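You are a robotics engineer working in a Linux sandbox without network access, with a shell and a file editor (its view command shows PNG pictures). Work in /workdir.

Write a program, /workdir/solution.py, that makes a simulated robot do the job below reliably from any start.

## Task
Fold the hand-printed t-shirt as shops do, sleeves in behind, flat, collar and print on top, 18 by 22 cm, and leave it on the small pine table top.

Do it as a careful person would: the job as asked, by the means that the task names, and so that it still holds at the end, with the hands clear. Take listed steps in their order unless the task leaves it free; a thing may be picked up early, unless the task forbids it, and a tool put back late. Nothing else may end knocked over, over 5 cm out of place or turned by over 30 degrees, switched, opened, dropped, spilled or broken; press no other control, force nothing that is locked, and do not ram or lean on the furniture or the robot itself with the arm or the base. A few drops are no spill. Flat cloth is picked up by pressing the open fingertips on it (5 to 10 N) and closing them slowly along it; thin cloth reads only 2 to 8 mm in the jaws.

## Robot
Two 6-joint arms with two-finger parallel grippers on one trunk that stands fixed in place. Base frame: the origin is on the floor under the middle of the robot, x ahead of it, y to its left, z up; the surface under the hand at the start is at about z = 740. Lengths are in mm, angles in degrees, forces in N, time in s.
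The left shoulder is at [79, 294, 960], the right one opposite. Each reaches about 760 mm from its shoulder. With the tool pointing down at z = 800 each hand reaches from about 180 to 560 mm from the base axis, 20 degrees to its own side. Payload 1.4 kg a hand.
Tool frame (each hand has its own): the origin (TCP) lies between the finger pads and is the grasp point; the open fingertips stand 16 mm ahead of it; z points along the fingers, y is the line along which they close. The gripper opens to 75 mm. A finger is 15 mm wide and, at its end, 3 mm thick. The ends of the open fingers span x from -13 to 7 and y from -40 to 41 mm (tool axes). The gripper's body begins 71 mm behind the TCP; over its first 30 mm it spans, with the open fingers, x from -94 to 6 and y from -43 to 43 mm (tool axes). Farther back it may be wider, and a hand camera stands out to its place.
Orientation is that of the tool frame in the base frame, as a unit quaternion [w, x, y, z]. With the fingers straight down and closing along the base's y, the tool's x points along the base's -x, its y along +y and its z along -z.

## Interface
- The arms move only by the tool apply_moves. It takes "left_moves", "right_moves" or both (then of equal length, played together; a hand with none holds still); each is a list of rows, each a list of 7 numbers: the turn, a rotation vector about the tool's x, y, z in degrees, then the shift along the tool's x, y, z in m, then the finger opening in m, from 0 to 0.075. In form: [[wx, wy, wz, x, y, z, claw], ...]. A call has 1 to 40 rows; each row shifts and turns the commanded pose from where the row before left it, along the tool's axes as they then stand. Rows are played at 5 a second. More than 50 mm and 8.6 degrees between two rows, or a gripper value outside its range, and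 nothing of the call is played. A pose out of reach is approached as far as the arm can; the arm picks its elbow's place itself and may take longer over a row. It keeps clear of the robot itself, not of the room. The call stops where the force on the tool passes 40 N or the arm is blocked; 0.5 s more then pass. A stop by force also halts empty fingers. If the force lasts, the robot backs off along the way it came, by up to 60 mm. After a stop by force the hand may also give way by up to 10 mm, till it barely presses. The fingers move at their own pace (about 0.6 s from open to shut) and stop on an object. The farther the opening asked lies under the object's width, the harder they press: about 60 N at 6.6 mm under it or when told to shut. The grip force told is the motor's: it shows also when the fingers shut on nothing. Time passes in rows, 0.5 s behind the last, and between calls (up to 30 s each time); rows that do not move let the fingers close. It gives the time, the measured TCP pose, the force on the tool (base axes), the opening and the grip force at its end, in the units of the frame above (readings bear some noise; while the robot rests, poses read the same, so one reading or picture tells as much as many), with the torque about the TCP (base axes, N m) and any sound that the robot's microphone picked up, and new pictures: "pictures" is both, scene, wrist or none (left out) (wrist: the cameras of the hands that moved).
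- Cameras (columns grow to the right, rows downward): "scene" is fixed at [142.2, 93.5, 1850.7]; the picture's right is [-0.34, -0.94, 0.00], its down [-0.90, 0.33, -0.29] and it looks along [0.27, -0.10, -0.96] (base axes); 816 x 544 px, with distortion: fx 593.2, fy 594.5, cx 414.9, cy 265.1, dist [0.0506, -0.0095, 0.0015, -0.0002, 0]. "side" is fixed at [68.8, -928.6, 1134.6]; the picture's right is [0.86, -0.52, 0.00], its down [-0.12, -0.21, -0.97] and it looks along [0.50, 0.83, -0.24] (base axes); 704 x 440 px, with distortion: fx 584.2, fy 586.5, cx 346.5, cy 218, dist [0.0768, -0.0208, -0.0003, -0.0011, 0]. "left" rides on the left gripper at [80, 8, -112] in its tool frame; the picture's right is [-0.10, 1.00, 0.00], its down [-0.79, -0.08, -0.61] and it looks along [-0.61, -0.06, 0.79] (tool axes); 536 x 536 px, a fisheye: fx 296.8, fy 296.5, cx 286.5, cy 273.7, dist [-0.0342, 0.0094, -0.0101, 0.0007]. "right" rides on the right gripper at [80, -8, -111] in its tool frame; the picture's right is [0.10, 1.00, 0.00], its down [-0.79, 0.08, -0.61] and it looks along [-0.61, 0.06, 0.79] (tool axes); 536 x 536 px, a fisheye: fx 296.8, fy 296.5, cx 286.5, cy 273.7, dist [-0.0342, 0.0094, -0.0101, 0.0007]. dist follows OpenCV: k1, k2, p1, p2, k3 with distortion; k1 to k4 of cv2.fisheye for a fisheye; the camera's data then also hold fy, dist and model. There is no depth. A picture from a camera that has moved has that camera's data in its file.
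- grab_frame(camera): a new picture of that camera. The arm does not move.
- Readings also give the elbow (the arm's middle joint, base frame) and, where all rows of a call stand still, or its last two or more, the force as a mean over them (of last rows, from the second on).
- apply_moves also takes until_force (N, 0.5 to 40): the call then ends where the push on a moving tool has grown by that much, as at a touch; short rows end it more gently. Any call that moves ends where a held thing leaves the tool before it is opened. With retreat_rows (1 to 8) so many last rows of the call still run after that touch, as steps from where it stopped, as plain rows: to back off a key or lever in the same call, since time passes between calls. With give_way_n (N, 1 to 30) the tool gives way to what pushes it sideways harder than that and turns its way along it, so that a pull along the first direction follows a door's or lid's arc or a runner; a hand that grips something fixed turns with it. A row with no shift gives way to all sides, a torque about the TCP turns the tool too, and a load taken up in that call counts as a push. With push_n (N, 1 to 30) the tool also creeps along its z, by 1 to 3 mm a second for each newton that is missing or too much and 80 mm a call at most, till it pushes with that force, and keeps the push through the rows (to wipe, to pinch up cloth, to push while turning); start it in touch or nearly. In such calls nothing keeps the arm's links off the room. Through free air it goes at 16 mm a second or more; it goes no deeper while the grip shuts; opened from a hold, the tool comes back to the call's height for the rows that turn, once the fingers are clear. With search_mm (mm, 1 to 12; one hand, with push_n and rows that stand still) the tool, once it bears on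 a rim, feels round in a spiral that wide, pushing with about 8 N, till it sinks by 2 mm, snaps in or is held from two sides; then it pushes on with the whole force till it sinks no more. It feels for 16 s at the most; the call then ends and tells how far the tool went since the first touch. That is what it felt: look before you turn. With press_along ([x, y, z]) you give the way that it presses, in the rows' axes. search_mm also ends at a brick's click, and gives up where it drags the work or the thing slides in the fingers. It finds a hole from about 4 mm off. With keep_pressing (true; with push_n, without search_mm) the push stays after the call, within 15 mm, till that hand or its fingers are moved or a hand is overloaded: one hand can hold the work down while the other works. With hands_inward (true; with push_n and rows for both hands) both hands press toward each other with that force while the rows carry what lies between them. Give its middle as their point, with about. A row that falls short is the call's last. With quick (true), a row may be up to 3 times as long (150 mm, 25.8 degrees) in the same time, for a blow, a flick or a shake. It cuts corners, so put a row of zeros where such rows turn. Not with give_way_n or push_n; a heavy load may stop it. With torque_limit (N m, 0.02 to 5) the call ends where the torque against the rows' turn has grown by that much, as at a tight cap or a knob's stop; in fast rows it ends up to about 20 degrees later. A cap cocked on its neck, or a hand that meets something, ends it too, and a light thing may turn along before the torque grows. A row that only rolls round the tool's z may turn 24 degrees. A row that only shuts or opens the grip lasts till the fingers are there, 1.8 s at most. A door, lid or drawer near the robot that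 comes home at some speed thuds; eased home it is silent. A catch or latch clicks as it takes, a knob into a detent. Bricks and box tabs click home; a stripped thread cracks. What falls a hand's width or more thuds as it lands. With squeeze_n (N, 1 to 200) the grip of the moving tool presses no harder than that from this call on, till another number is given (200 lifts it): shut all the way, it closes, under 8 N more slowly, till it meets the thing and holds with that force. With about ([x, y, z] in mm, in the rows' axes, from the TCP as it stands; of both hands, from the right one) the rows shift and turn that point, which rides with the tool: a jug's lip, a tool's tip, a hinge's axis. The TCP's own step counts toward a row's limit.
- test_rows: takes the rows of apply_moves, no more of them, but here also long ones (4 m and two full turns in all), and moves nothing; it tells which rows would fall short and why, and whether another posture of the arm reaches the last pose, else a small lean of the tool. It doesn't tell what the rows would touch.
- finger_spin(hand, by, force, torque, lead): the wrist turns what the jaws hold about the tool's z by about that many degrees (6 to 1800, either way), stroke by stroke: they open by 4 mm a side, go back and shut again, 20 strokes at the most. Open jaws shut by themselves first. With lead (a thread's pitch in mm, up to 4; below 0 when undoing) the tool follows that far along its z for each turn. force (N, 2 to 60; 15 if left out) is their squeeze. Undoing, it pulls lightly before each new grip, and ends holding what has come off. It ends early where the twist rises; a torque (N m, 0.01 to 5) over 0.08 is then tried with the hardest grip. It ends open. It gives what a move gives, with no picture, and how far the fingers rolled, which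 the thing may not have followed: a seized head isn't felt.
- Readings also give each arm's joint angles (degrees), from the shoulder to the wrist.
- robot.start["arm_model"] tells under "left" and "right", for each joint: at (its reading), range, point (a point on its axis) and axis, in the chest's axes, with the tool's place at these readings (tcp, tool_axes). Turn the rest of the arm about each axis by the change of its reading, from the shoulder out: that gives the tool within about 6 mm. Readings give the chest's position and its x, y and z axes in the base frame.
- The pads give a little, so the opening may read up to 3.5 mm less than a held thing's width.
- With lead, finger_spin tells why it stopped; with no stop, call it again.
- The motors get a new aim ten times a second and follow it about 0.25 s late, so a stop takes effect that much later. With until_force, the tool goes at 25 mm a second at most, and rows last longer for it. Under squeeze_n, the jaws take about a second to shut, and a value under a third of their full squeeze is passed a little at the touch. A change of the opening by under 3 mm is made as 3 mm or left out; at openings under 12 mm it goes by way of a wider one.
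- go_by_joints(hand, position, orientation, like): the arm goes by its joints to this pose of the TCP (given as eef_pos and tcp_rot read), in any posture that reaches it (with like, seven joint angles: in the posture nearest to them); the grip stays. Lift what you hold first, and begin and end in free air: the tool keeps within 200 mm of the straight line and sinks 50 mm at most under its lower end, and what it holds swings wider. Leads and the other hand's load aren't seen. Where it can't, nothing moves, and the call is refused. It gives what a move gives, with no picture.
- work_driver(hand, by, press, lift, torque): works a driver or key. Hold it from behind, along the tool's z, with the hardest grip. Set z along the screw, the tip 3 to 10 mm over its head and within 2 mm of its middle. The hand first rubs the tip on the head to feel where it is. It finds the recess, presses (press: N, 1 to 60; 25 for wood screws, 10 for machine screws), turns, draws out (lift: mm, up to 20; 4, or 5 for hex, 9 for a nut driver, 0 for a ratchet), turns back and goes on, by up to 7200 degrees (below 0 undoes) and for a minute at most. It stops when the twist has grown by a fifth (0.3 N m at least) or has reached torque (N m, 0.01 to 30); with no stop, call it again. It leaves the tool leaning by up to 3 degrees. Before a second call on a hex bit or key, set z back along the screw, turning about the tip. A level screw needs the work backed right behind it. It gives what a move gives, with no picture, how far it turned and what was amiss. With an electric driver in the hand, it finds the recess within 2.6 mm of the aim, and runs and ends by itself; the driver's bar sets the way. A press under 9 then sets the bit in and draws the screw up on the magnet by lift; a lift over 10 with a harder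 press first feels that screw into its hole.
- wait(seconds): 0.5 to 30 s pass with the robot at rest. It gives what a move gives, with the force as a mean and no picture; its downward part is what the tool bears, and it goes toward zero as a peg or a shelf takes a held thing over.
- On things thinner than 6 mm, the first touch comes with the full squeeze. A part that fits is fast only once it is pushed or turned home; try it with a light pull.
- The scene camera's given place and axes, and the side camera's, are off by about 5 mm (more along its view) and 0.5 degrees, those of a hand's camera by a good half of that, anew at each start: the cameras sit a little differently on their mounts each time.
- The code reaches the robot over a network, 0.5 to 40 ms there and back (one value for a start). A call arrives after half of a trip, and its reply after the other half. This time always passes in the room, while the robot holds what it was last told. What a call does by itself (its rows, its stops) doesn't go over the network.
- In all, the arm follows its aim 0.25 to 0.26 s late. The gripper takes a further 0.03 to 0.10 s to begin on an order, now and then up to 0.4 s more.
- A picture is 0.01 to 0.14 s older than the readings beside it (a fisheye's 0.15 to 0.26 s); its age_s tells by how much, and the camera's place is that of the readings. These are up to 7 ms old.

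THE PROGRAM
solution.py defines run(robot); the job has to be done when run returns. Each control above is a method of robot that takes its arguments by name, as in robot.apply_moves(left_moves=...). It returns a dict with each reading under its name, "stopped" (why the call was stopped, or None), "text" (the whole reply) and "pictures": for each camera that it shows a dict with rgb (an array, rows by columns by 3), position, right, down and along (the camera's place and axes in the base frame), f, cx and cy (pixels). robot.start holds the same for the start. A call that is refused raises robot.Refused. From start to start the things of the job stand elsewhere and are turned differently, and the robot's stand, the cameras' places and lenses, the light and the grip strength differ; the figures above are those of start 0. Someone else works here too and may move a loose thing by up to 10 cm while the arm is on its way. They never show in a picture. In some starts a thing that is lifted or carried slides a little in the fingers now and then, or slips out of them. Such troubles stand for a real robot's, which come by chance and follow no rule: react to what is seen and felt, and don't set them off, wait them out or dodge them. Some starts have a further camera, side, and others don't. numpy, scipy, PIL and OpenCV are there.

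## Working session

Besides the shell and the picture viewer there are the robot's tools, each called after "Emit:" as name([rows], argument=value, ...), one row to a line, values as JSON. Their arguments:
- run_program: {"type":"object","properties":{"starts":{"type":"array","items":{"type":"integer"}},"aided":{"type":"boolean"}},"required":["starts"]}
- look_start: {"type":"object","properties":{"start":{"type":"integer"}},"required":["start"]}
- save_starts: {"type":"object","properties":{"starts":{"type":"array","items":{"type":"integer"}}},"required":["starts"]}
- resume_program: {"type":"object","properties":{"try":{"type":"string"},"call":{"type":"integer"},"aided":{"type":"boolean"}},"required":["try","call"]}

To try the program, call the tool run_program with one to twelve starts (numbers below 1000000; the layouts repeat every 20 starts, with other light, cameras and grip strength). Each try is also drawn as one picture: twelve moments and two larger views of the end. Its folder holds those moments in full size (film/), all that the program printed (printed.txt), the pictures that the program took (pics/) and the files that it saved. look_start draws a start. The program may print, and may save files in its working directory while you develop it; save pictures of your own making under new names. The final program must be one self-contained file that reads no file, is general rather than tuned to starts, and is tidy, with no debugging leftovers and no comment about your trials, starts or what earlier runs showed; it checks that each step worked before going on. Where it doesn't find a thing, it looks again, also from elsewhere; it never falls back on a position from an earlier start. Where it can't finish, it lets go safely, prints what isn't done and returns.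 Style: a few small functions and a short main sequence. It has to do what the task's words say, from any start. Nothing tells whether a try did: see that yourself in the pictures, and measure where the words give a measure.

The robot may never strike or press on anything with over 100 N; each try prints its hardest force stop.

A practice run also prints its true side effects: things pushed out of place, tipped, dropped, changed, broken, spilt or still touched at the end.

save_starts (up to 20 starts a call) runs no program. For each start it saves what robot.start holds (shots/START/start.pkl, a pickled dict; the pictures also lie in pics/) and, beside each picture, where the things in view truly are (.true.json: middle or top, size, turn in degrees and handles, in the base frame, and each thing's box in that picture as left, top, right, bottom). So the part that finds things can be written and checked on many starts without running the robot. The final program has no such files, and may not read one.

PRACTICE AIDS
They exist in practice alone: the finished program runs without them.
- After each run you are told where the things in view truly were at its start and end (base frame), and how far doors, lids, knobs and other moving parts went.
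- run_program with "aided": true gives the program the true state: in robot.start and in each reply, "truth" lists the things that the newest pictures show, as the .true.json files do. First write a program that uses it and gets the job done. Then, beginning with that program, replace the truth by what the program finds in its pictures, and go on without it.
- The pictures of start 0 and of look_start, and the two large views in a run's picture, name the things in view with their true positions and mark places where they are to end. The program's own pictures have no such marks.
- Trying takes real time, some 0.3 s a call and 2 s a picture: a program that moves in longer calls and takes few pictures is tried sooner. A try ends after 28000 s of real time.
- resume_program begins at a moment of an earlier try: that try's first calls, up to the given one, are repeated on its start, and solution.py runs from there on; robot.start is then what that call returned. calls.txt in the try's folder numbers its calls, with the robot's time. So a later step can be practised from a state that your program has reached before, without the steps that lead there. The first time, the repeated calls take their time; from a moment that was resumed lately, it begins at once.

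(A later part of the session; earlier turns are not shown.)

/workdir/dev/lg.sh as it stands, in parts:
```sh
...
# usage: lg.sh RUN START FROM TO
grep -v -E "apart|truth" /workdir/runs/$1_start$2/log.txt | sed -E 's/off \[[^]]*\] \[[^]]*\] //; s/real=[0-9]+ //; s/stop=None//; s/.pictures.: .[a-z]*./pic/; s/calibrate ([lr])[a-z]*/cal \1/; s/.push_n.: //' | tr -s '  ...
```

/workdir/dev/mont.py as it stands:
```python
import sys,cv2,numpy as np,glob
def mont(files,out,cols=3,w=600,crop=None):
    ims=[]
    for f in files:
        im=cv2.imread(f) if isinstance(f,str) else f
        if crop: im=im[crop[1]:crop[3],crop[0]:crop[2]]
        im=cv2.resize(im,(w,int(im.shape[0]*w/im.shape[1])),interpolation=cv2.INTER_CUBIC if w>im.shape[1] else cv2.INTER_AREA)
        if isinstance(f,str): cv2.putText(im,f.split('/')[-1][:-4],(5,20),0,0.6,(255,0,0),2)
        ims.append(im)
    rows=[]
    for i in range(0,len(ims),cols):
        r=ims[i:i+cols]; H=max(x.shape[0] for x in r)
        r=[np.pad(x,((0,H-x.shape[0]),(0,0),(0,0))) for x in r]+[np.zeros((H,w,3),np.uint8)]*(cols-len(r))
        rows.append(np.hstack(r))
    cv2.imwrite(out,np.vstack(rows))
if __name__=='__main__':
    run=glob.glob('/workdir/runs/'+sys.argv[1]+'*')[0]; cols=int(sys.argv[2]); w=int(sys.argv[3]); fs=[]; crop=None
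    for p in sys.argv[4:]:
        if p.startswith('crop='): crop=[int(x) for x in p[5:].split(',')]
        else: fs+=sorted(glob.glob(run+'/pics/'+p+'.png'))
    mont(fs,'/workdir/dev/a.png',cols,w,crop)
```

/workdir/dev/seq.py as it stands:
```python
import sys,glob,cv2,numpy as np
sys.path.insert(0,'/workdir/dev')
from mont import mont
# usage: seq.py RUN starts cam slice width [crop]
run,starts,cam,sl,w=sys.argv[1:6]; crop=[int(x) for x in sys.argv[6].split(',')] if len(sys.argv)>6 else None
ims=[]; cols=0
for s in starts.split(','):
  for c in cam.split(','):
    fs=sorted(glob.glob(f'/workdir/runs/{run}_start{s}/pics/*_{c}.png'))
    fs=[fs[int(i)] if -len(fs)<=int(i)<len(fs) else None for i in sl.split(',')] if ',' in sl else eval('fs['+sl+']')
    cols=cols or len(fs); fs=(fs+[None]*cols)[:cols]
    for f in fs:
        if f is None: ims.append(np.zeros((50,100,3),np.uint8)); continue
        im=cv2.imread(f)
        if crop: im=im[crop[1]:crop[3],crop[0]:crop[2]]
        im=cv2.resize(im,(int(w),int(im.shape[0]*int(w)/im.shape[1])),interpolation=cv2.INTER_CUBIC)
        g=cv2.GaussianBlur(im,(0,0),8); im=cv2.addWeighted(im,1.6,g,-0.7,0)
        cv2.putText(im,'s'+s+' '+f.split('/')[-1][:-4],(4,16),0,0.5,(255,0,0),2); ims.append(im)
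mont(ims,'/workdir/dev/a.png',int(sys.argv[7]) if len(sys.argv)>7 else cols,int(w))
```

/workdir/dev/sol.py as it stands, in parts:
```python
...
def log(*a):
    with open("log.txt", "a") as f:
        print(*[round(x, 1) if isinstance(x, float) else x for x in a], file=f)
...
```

Emit:
run_program(starts=[0,1,3,4,5,6,7,10], aided=true)

```text
start 0: the program crashed; ended at 173 s after 118 calls; force stops 0; side effects: none; picture: runs/009_start0/film.png
truly, at the start (base frame, mm): small pine table top top [520.0, -39.0, 740.0], turned -90.0 degrees; hand-printed t-shirt middle [479.0, -14.0, 742.0], its own corners (two of the hem, then the upper outer ends) [[226.0, -145.0, 742.0], [274.0, 184.0, 742.0], [629.0, 219.0, 743.0], [556.0, -280.0, 743.0]], the middle of its top edge [680.0, -43.0, 742.0], 100% lying open; red boat layer middle [345.0, -549.0, 791.0], turned -90.0 degrees
truly, at the end (base frame, mm): small pine table top top [520.0, -39.0, 740.0], turned -90.0 degrees; hand-printed t-shirt middle [506.0, -268.0, 753.0], its own corners (two of the hem, then the upper outer ends) [[488.0, -216.0, 745.0], [323.0, -204.0, 742.0], [560.0, -84.0, 742.0], [453.0, -472.0, 742.0]], the middle of its top edge [607.0, -330.0, 746.0], 42% lying open; red boat layer middle [345.0, -549.0, 791.0], turned -90.0 degrees; green dune layer middle [389.0, -549.0, 791.0], turned -90.0 degrees; yellow sky layer middle [429.0, -549.0, 791.0], turned -90.0 degrees; layer stand middle [450.0, -549.0, 751.0], turned -90.0 degrees; blue wave layer middle [471.0, -549.0, 791.0], turned -90.0 degrees; white window layer middle [511.0, -549.0, 791.0], turned -90.0 degrees; purple cliff layer middle [555.0, -549.0, 791.0], turned -90.0 degrees
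truly, parts that move: door lever turns from 0 (shut) to 40 (open) degrees: -0 at the start, -0 to -0 on the way, -0 at the end
Traceback (most recent call last):
  File "solution.py", line 626, in run
    halve(arms, shirt, P)
    ~~~~~^^^^^^^^^^^^^^^^
  File "solution.py", line 596, in halve
    arms.park()
    ~~~~~~~~~^^
  File "solution.py", line 443, in park
    self.reply = self.robot.go_by_joints(hand=hand, position=rest.tip.tolist(),
                 ~~~~~~~~~~~~~~~~~~~~~~~^^^^^^^^^^^^^^^^^^^^^^^^^^^^^^^^^^^^^^^
Refused: it found no way there; nothing moved

start 1: the program crashed; ended at 123 s after 83 calls; force stops 0; side effects: none; picture: runs/009_start1/film.png
truly, at the start (base frame, mm): small pine table top top [470.0, -139.0, 740.0], turned -90.0 degrees; hand-printed t-shirt middle [438.0, -157.0, 742.0], its own corners (two of the hem, then the upper outer ends) [[210.0, -327.0, 742.0], [204.0, 6.0, 742.0], [549.0, 97.0, 742.0], [557.0, -407.0, 742.0]], the middle of its top edge [641.0, -153.0, 742.0], 100% lying open
truly, at the end (base frame, mm): small pine table top top [470.0, -139.0, 740.0], turned -90.0 degrees; hand-printed t-shirt middle [451.0, -23.0, 747.0], its own corners (two of the hem, then the upper outer ends) [[658.0, 47.0, 757.0], [689.0, -66.0, 754.0], [369.0, -57.0, 750.0], [323.0, -27.0, 754.0]], the middle of its top edge [258.0, -39.0, 742.0], 55% lying open
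Traceback (most recent call last):
  File "solution.py", line 625, in run
    look(arms, shirt)
    ~~~~^^^^^^^^^^^^^
  File "solution.py", line 455, in look
    arms.park()
    ~~~~~~~~~^^
  File "solution.py", line 443, in park
    self.reply = self.robot.go_by_joints(hand=hand, position=rest.tip.tolist(),
                 ~~~~~~~~~~~~~~~~~~~~~~~^^^^^^^^^^^^^^^^^^^^^^^^^^^^^^^^^^^^^^^
Refused: it found no way there; nothing moved

start 3: the program crashed; ended at 129 s after 87 calls; force stops 0; side effects: print tee is still touched; picture: runs/009_start3/film.png
truly, at the start (base frame, mm): small pine table top top [470.0, -39.0, 740.0], turned -90.0 degrees; hand-printed t-shirt middle [440.0, -80.0, 742.0], its own corners (two of the hem, then the upper outer ends) [[228.0, -271.0, 742.0], [192.0, 60.0, 742.0], [526.0, 183.0, 743.0], [582.0, -318.0, 743.0]], the middle of its top edge [642.0, -58.0, 742.0], 100% lying open
truly, at the end (base frame, mm): small pine table top top [470.0, -39.0, 740.0], turned -90.0 degrees; hand-printed t-shirt middle [481.0, -2.0, 747.0], its own corners (two of the hem, then the upper outer ends) [[700.0, 78.0, 757.0], [709.0, 0.0, 758.0], [372.0, 38.0, 759.0], [390.0, -41.0, 756.0]], the middle of its top edge [279.0, -26.0, 742.0], 53% lying open
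Traceback (most recent call last):
  File "solution.py", line 624, in run
    slide(arms, shirt, Frame.placing([450, 0], [max(255, near + 10), 0], -180), spots(120, 60, 400, -55), 2, height=16)
    ~~~~~^^^^^^^^^^^^^^^^^^^^^^^^^^^^^^^^^^^^^^^^^^^^^^^^^^^^^^^^^^^^^^^^^^^^^^^^^^^^^^^^^^^^^^^^^^^^^^^^^^^^^^^^^^^^^^
  File "solution.py", line 497, in slide
    arms.press({hand: [pose(hand, share, arms.aimed(hand).tip[2] - TABLE_Z, start[hand] + lead[hand][:2])
    ~~~~~~~~~~^^^^^^^^^^^^^^^^^^^^^^^^^^^^^^^^^^^^^^^^^^^^^^^^^^^^^^^^^^^^^^^^^^^^^^^^^^^^^^^^^^^^^^^^^^^
  File "solution.py", line 398, in press
    self.follow(paths, push_n=force, **options)
    ~~~~~~~~~~~^^^^^^^^^^^^^^^^^^^^^^^^^^^^^^^^
  File "solution.py", line 391, in follow
    raise Trouble("the arms were stopped: " + self.reply["stopped"])
<run_path>.Trouble: the arms were stopped: stopped in row 2 (left hand): the arm was blocked (forearm on the other arm); the commanded pose is now the measured one

start 4: the program crashed; ended at 132 s after 88 calls; force stops 0; side effects: none; picture: runs/009_start4/film.png
truly, at the start (base frame, mm): small pine table top top [520.0, -89.0, 740.0], turned -90.0 degrees; hand-printed t-shirt middle [511.0, -146.0, 742.0], its own corners (two of the hem, then the upper outer ends) [[304.0, -342.0, 742.0], [259.0, -12.0, 742.0], [591.0, 119.0, 743.0], [658.0, -381.0, 742.0]], the middle of its top edge [712.0, -119.0, 742.0], 100% lying open
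truly, at the end (base frame, mm): small pine table top top [520.0, -89.0, 740.0], turned -90.0 degrees; hand-printed t-shirt middle [496.0, -88.0, 747.0], its own corners (two of the hem, then the upper outer ends) [[623.0, 103.0, 758.0], [690.0, 17.0, 754.0], [400.0, -114.0, 753.0], [458.0, -208.0, 749.0]], the middle of its top edge [347.0, -222.0, 742.0], 53% lying open
Traceback (most recent call last):
  File "solution.py", line 625, in run
    look(arms, shirt)
    ~~~~^^^^^^^^^^^^^
  File "solution.py", line 455, in look
    arms.park()
    ~~~~~~~~~^^
  File "solution.py", line 443, in park
    self.reply = self.robot.go_by_joints(hand=hand, position=rest.tip.tolist(),
                 ~~~~~~~~~~~~~~~~~~~~~~~^^^^^^^^^^^^^^^^^^^^^^^^^^^^^^^^^^^^^^^
Refused: it found no way there; nothing moved

start 5: the program crashed; ended at 133 s after 89 calls; force stops 0; side effects: none; picture: runs/009_start5/film.png
truly, at the start (base frame, mm): small pine table top top [470.0, -39.0, 740.0], turned -90.0 degrees; hand-printed t-shirt middle [474.0, -1.0, 742.0], its own corners (two of the hem, then the upper outer ends) [[281.0, -211.0, 742.0], [213.0, 115.0, 742.0], [534.0, 269.0, 743.0], [638.0, -224.0, 743.0]], the middle of its top edge [673.0, 41.0, 742.0], 100% lying open
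truly, at the end (base frame, mm): small pine table top top [470.0, -39.0, 740.0], turned -90.0 degrees; hand-printed t-shirt middle [471.0, -46.0, 747.0], its own corners (two of the hem, then the upper outer ends) [[682.0, 20.0, 757.0], [694.0, -48.0, 758.0], [371.0, -16.0, 754.0], [379.0, -120.0, 751.0]], the middle of its top edge [273.0, -63.0, 742.0], 54% lying open
Traceback (most recent call last):
  File "solution.py", line 625, in run
    look(arms, shirt)
    ~~~~^^^^^^^^^^^^^
  File "solution.py", line 455, in look
    arms.park()
    ~~~~~~~~~^^
  File "solution.py", line 443, in park
    self.reply = self.robot.go_by_joints(hand=hand, position=rest.tip.tolist(),
                 ~~~~~~~~~~~~~~~~~~~~~~~^^^^^^^^^^^^^^^^^^^^^^^^^^^^^^^^^^^^^^^
Refused: it found no way there; nothing moved

start 6: the program crashed; ended at 131 s after 88 calls; force stops 0; side effects: print tee is still touched; picture: runs/009_start6/film.png
truly, at the start (base frame, mm): small pine table top top [520.0, -39.0, 740.0], turned -90.0 degrees; hand-printed t-shirt middle [518.0, -67.0, 742.0], its own corners (two of the hem, then the upper outer ends) [[262.0, -192.0, 742.0], [318.0, 136.0, 742.0], [674.0, 162.0, 743.0], [588.0, -335.0, 743.0]], the middle of its top edge [718.0, -102.0, 742.0], 100% lying open
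truly, at the end (base frame, mm): small pine table top top [520.0, -39.0, 740.0], turned -90.0 degrees; hand-printed t-shirt middle [477.0, -6.0, 746.0], its own corners (two of the hem, then the upper outer ends) [[699.0, 49.0, 758.0], [702.0, -11.0, 757.0], [369.0, 37.0, 755.0], [386.0, -88.0, 746.0]], the middle of its top edge [276.0, -10.0, 742.0], 52% lying open
Traceback (most recent call last):
  File "solution.py", line 624, in run
    slide(arms, shirt, Frame.placing([450, 0], [max(255, near + 10), 0], -180), spots(120, 60, 400, -55), 2, height=16)
    ~~~~~^^^^^^^^^^^^^^^^^^^^^^^^^^^^^^^^^^^^^^^^^^^^^^^^^^^^^^^^^^^^^^^^^^^^^^^^^^^^^^^^^^^^^^^^^^^^^^^^^^^^^^^^^^^^^^
  File "solution.py", line 497, in slide
    arms.press({hand: [pose(hand, share, arms.aimed(hand).tip[2] - TABLE_Z, start[hand] + lead[hand][:2])
    ~~~~~~~~~~^^^^^^^^^^^^^^^^^^^^^^^^^^^^^^^^^^^^^^^^^^^^^^^^^^^^^^^^^^^^^^^^^^^^^^^^^^^^^^^^^^^^^^^^^^^
  File "solution.py", line 398, in press
    self.follow(paths, push_n=force, **options)
    ~~~~~~~~~~~^^^^^^^^^^^^^^^^^^^^^^^^^^^^^^^^
  File "solution.py", line 391, in follow
    raise Trouble("the arms were stopped: " + self.reply["stopped"])
<run_path>.Trouble: the arms were stopped: stopped in row 3 (left hand): the arm was blocked (forearm on the other arm); the commanded pose is now the measured one

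start 7: the program crashed; ended at 130 s after 86 calls; force stops 0; side effects: print tee is still touched; picture: runs/009_start7/film.png
truly, at the start (base frame, mm): small pine table top top [470.0, -139.0, 740.0], turned -90.0 degrees; hand-printed t-shirt middle [484.0, -85.0, 742.0], its own corners (two of the hem, then the upper outer ends) [[259.0, -259.0, 742.0], [247.0, 73.0, 742.0], [590.0, 171.0, 743.0], [608.0, -333.0, 743.0]], the middle of its top edge [687.0, -78.0, 742.0], 100% lying open
truly, at the end (base frame, mm): small pine table top top [470.0, -139.0, 740.0], turned -90.0 degrees; hand-printed t-shirt middle [475.0, 7.0, 747.0], its own corners (two of the hem, then the upper outer ends) [[693.0, 44.0, 747.0], [702.0, -9.0, 763.0], [368.0, 56.0, 756.0], [377.0, -70.0, 748.0]], the middle of its top edge [272.0, -1.0, 742.0], 52% lying open
Traceback (most recent call last):
  File "solution.py", line 624, in run
    slide(arms, shirt, Frame.placing([450, 0], [max(255, near + 10), 0], -180), spots(120, 60, 400, -55), 2, height=16)
    ~~~~~^^^^^^^^^^^^^^^^^^^^^^^^^^^^^^^^^^^^^^^^^^^^^^^^^^^^^^^^^^^^^^^^^^^^^^^^^^^^^^^^^^^^^^^^^^^^^^^^^^^^^^^^^^^^^^
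  File "solution.py", line 497, in slide
    arms.press({hand: [pose(hand, share, arms.aimed(hand).tip[2] - TABLE_Z, start[hand] + lead[hand][:2])
    ~~~~~~~~~~^^^^^^^^^^^^^^^^^^^^^^^^^^^^^^^^^^^^^^^^^^^^^^^^^^^^^^^^^^^^^^^^^^^^^^^^^^^^^^^^^^^^^^^^^^^
  File "solution.py", line 398, in press
    self.follow(paths, push_n=force, **options)
    ~~~~~~~~~~~^^^^^^^^^^^^^^^^^^^^^^^^^^^^^^^^
  File "solution.py", line 391, in follow
    raise Trouble("the arms were stopped: " + self.reply["stopped"])
<run_path>.Trouble: the arms were stopped: stopped in row 2 (left hand): the arm was blocked (forearm on the other arm); the commanded pose is now the measured one

start 10: the program crashed; ended at 133 s after 87 calls; force stops 0; side effects: print tee is still touched; picture: runs/009_start10/film.png
truly, at the start (base frame, mm): small pine table top top [470.0, -89.0, 740.0], turned -90.0 degrees; hand-printed t-shirt middle [493.0, -71.0, 742.0], its own corners (two of the hem, then the upper outer ends) [[270.0, -248.0, 742.0], [254.0, 85.0, 742.0], [596.0, 187.0, 743.0], [620.0, -317.0, 743.0]], the middle of its top edge [696.0, -61.0, 742.0], 100% lying open
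truly, at the end (base frame, mm): small pine table top top [470.0, -89.0, 740.0], turned -90.0 degrees; hand-printed t-shirt middle [476.0, -25.0, 746.0], its own corners (two of the hem, then the upper outer ends) [[692.0, 59.0, 758.0], [706.0, -50.0, 757.0], [370.0, -4.0, 758.0], [388.0, -110.0, 746.0]], the middle of its top edge [277.0, -37.0, 742.0], 55% lying open
Traceback (most recent call last):
  File "solution.py", line 624, in run
    slide(arms, shirt, Frame.placing([450, 0], [max(255, near + 10), 0], -180), spots(120, 60, 400, -55), 2, height=16)
    ~~~~~^^^^^^^^^^^^^^^^^^^^^^^^^^^^^^^^^^^^^^^^^^^^^^^^^^^^^^^^^^^^^^^^^^^^^^^^^^^^^^^^^^^^^^^^^^^^^^^^^^^^^^^^^^^^^^
  File "solution.py", line 497, in slide
    arms.press({hand: [pose(hand, share, arms.aimed(hand).tip[2] - TABLE_Z, start[hand] + lead[hand][:2])
    ~~~~~~~~~~^^^^^^^^^^^^^^^^^^^^^^^^^^^^^^^^^^^^^^^^^^^^^^^^^^^^^^^^^^^^^^^^^^^^^^^^^^^^^^^^^^^^^^^^^^^
  File "solution.py", line 398, in press
    self.follow(paths, push_n=force, **options)
    ~~~~~~~~~~~^^^^^^^^^^^^^^^^^^^^^^^^^^^^^^^^
  File "solution.py", line 391, in follow
    raise Trouble("the arms were stopped: " + self.reply["stopped"])
<run_path>.Trouble: the arms were stopped: stopped in row 2 (left hand): the arm was blocked (forearm on the other arm); the commanded pose is now the measured one
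```

```bash
cd /workdir; python3 dev/ends.py 009 4,7,8,-1 8 225 200,740,-380,200; for s in 0 1 3 4 5 6 7 10; do echo s$s $(grep -h -E "look|TROUBLE|no reach|GAPS|NO TOUCH" runs/009_start$s/log.txt | sed -E 's/look \[[^]]*\]//; s/stray//' | tr '\n' ';' | tr -s ' ') $(grep -o "top_z.: [0-9.]*" runs/009_start$s/log.txt | tail -1); done
```

```text
s0 -69.6 {} 3.0; GAPS [3.1, 2.3] moved [11, 18]; -89.4 {-1: 114.3} 316.1; -118.7 {-1: 168.8} 273.2; no reach left; no reach right;NO TOUCH; GAPS [0.0, 0.0] moved [426, 38]; -90.5 {-1: 168.8, 1: 74.1} 300.5;NO TOUCH; -270.4 {-1: 165.2, 1: 197.9} 147.9;NO TOUCH; GAPS [0.0, 0.0] moved [86, 332];
s1 -68.4 {} 8.6; GAPS [3.6, 3.2] moved [13, 16]; -69.6 {-1: 80.6} 8.3; -90.4 {-1: 82.2} 5.7; GAPS [2.4, 2.2] moved [4, 8]; -92.2 {-1: 85.8, 1: 108.0} 7.4;NO TOUCH;
s3 -70.1 {} 3.3; GAPS [3.2, 2.2] moved [9, 14]; -69.4 {-1: 86.2} 7.3; -91.6 {-1: 88.4} 6.3; GAPS [4.2, 3.5] moved [2, 1]; -91.2 {-1: 86.8, 1: 97.0} 7.5;NO TOUCH;
s4 -68.4 {} 7.5; GAPS [3.0, 3.4] moved [8, 14]; -68.1 {-1: 88.9} 8.3; -90.6 {-1: 88.7} 6.6; GAPS [2.5, 3.2] moved [1, 10]; -85.8 {-1: 51.3, 1: 132.8} 14.4;NO TOUCH;
s5 -69.6 {} 4.6; GAPS [3.1, 2.2] moved [12, 14]; -69.2 {-1: 84.2} 4.4; -90.2 {-1: 83.5} 3.6; GAPS [4.7, 3.4] moved [4, 7]; -86.9 {-1: 60.3, 1: 127.3} 10.5;NO TOUCH;
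s6 -68.3 {} 8.2; GAPS [3.4, 2.1] moved [9, 15]; -67.3 {-1: 81.3} 3.9; -91.4 {-1: 84.0} 3.2; GAPS [4.2, 2.3] moved [2, 5]; -86.9 {-1: 75.4, 1: 104.4} 5.9;NO TOUCH;
s7 -68.3 {} 3.9; GAPS [1.6, 3.1] moved [8, 15]; -67.5 {-1: 81.3} 3.8; -91.0 {-1: 84.3} 2.7; GAPS [4.7, 3.5] moved [5, 9]; -83.9 {-1: 86.1, 1: 93.0} 6.4;NO TOUCH;
s10 -68.4 {} 5.1; GAPS [4.4, 2.9] moved [7, 19]; -67.3 {-1: 82.5} 6.7; -91.2 {-1: 83.9} 7.8; GAPS [2.5, 2.3] moved [1, 6]; -87.1 {-1: 78.4, 1: 113.6} 7.1;NO TOUCH;
```

View /workdir/dev/a.png

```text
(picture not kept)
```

```bash
cd /workdir; cat > dev/lg.sh <<'E'
#!/bin/bash
# usage: lg.sh RUN START FROM TO
grep -v -E "apart|truth" /workdir/runs/$1_start$2/log.txt | sed -E 's/off \[[^]]*\] \[[^]]*\] //; s/real=[0-9]+ //; s/stop=None//; s/.pictures.: .[a-z]*./pic/; s/calibrate ([lr])[a-z]*/cal \1/; s/.push_n.: //' | tr -s ' ' | tr '\n' ' ' | sed 's/ \[\([0-9]*\)\] t/\n\1 t/g' | awk -v a=$3 -v b=$4 '$1+0>=a && $1+0<=b' | cut -c1-${5:-200}
E
chmod +x dev/lg.sh; dev/lg.sh 009 0 19 32 150; echo; dev/lg.sh 009 4 68 90 150; python3 dev/seq.py 009 0 left,right 4:9 300 110,90,470,400
```

```text
19 t=37.8 {7, pic}   l tip [261.5 98.6 745.7] F [-0.8, -0.8, 8.0] gap 29.9  r tip [ 294.8 -223.3 739.5] F [-2.0, 0.2, 8.1] gap 42.4 cal l [-1.4 21.6 1
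20 t=40.2 {7, pic}   l tip [270.2 103. 741.4] F [-3.0, -0.2, 8.2] gap 3.1  r tip [ 308.9 -214.6 740.8] F [-1.8, -0.2, 7.3] gap 2.3  GAPS [3.1, 2.3] mo
21 t=43.8 {pic}   l tip [330.1 122.8 769.9] F [-1.0, 0.5, 1.3] gap 3.1  r tip [ 496.6 -143.2 785.1] F [-1.8, -0.7, 1.1] gap 2.3
22 t=45.4 {pic}   l tip [331. 123.7 769.6] F [-0.5, 0.4, 1.2] gap 64.7  r tip [ 498.3 -142.3 785.2] F [-2.1, 0.4, -0.4] gap 64.7
23 t=46.1 {}   l tip [330.6 126.1 798.9] F [-0.1, -0.4, -1.8] gap 64.7  r tip [ 491.9 -145.9 796.2] F [-0.7, 0.3, -1.4] gap 64.7
24 t=47.4 {}   l tip [315.7 109.6 796.5] F [1.3, -1.7, -0.4] gap 0.0  r tip [ 467.9 -163.1 796.6] F [2.3, 0.6, -0.2] gap 0.0
25 t=48.7 {}   l tip [316. 107.8 756.1] F [-0.1, 1.5, 0.7] gap 0.0  r tip [ 472.8 -160. 764. ] F [0.1, 0.4, 1.2] gap 0.0
26 t=49.8 {pic}   l tip [314.1 106.7 754.3] F [0.1, -0.3, 0.4] gap 0.0  r tip [ 469.7 -160.8 752.5] F [-0.2, 0.4, 0.4] gap 0.0
27 t=52.0 {pic}   l tip [375. 129.4 752.9] F [-1.0, 1.3, 0.7] gap 0.0  r tip [ 569.4 -122.7 755.9] F [-2.2, -1.1, 0.6] gap 0.0
28 t=53.0 {}   l tip [372.9 130.8 806.2] F [-0.2, 0.2, -0.9] gap 0.0  r tip [ 565.4 -124.8 803.8] F [0.4, 0.0, -1.2] gap 0.0
29 t=53.7 {}   l tip [371.6 132.7 843.1] F [-0.1, -0.8, -0.8] gap 0.0  r tip [ 566.6 -124. 844.2] F [1.9, 1.3, -0.6] gap 0.0 look [656.7 361.7] -89.4 
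30 t=62.0 {pic}   l tip [600.6 336.4 854.5] F [-3.6, 0.8, -0.8] gap 0.0  r tip [610.4 -35.7 857.8] F [-2.8, -0.7, 0.2] gap 0.0 cal l [-3. 13.9 -1.6 -0
31 t=63.5 {}   l tip [600.2 332.1 758.7] F [-4.2, 0.1, 1.5] gap 0.0  r tip [605.1 -35.6 759.3] F [-1.1, -0.1, 0.2] gap 0.0
32 t=64.7 {2}   l tip [602. 332.5 750.1] F [-3.0, 0.4, -0.3] gap 0.0  r tip [606.6 -34.5 752.9] F [-3.1, -2.6, 1.0] gap 0.0

68 t=127.3 {2}   l tip [564.4 -49.9 738.1] F [-0.9, 1.5, 3.0] gap 0.0  r tip [273.4 -6.7 737.8] F [-0.6, -3.0, 3.1] gap 0.0
69 t=128.9 {2}   l tip [591. -55.1 738.7] F [-4.4, 3.6, 1.7] gap 0.0  r tip [292.9 41.9 738.5] F [-2.9, -7.1, 4.3] gap 0.0
70 t=129.8 {2}   l tip [603.8 -40.3 740.1] F [-0.6, 4.3, 1.1] gap 0.0  r tip [293.5 43.2 739. ] F [-4.5, -7.0, 5.5] gap 0.0
71 t=131.2 {}   l tip [604. -41.4 771.2] F [0.4, -0.1, 0.7] gap 0.0  r tip [292. 40.4 783.5] F [2.0, 2.7, -0.3] gap 0.0
72 t=131.9 {}   l tip [609.6 -44.3 781.9] F [0.3, -0.3, -0.4] gap 0.0  r tip [285.7 33.3 807.1] F [0.7, -0.6, -2.0] gap 0.0 
```

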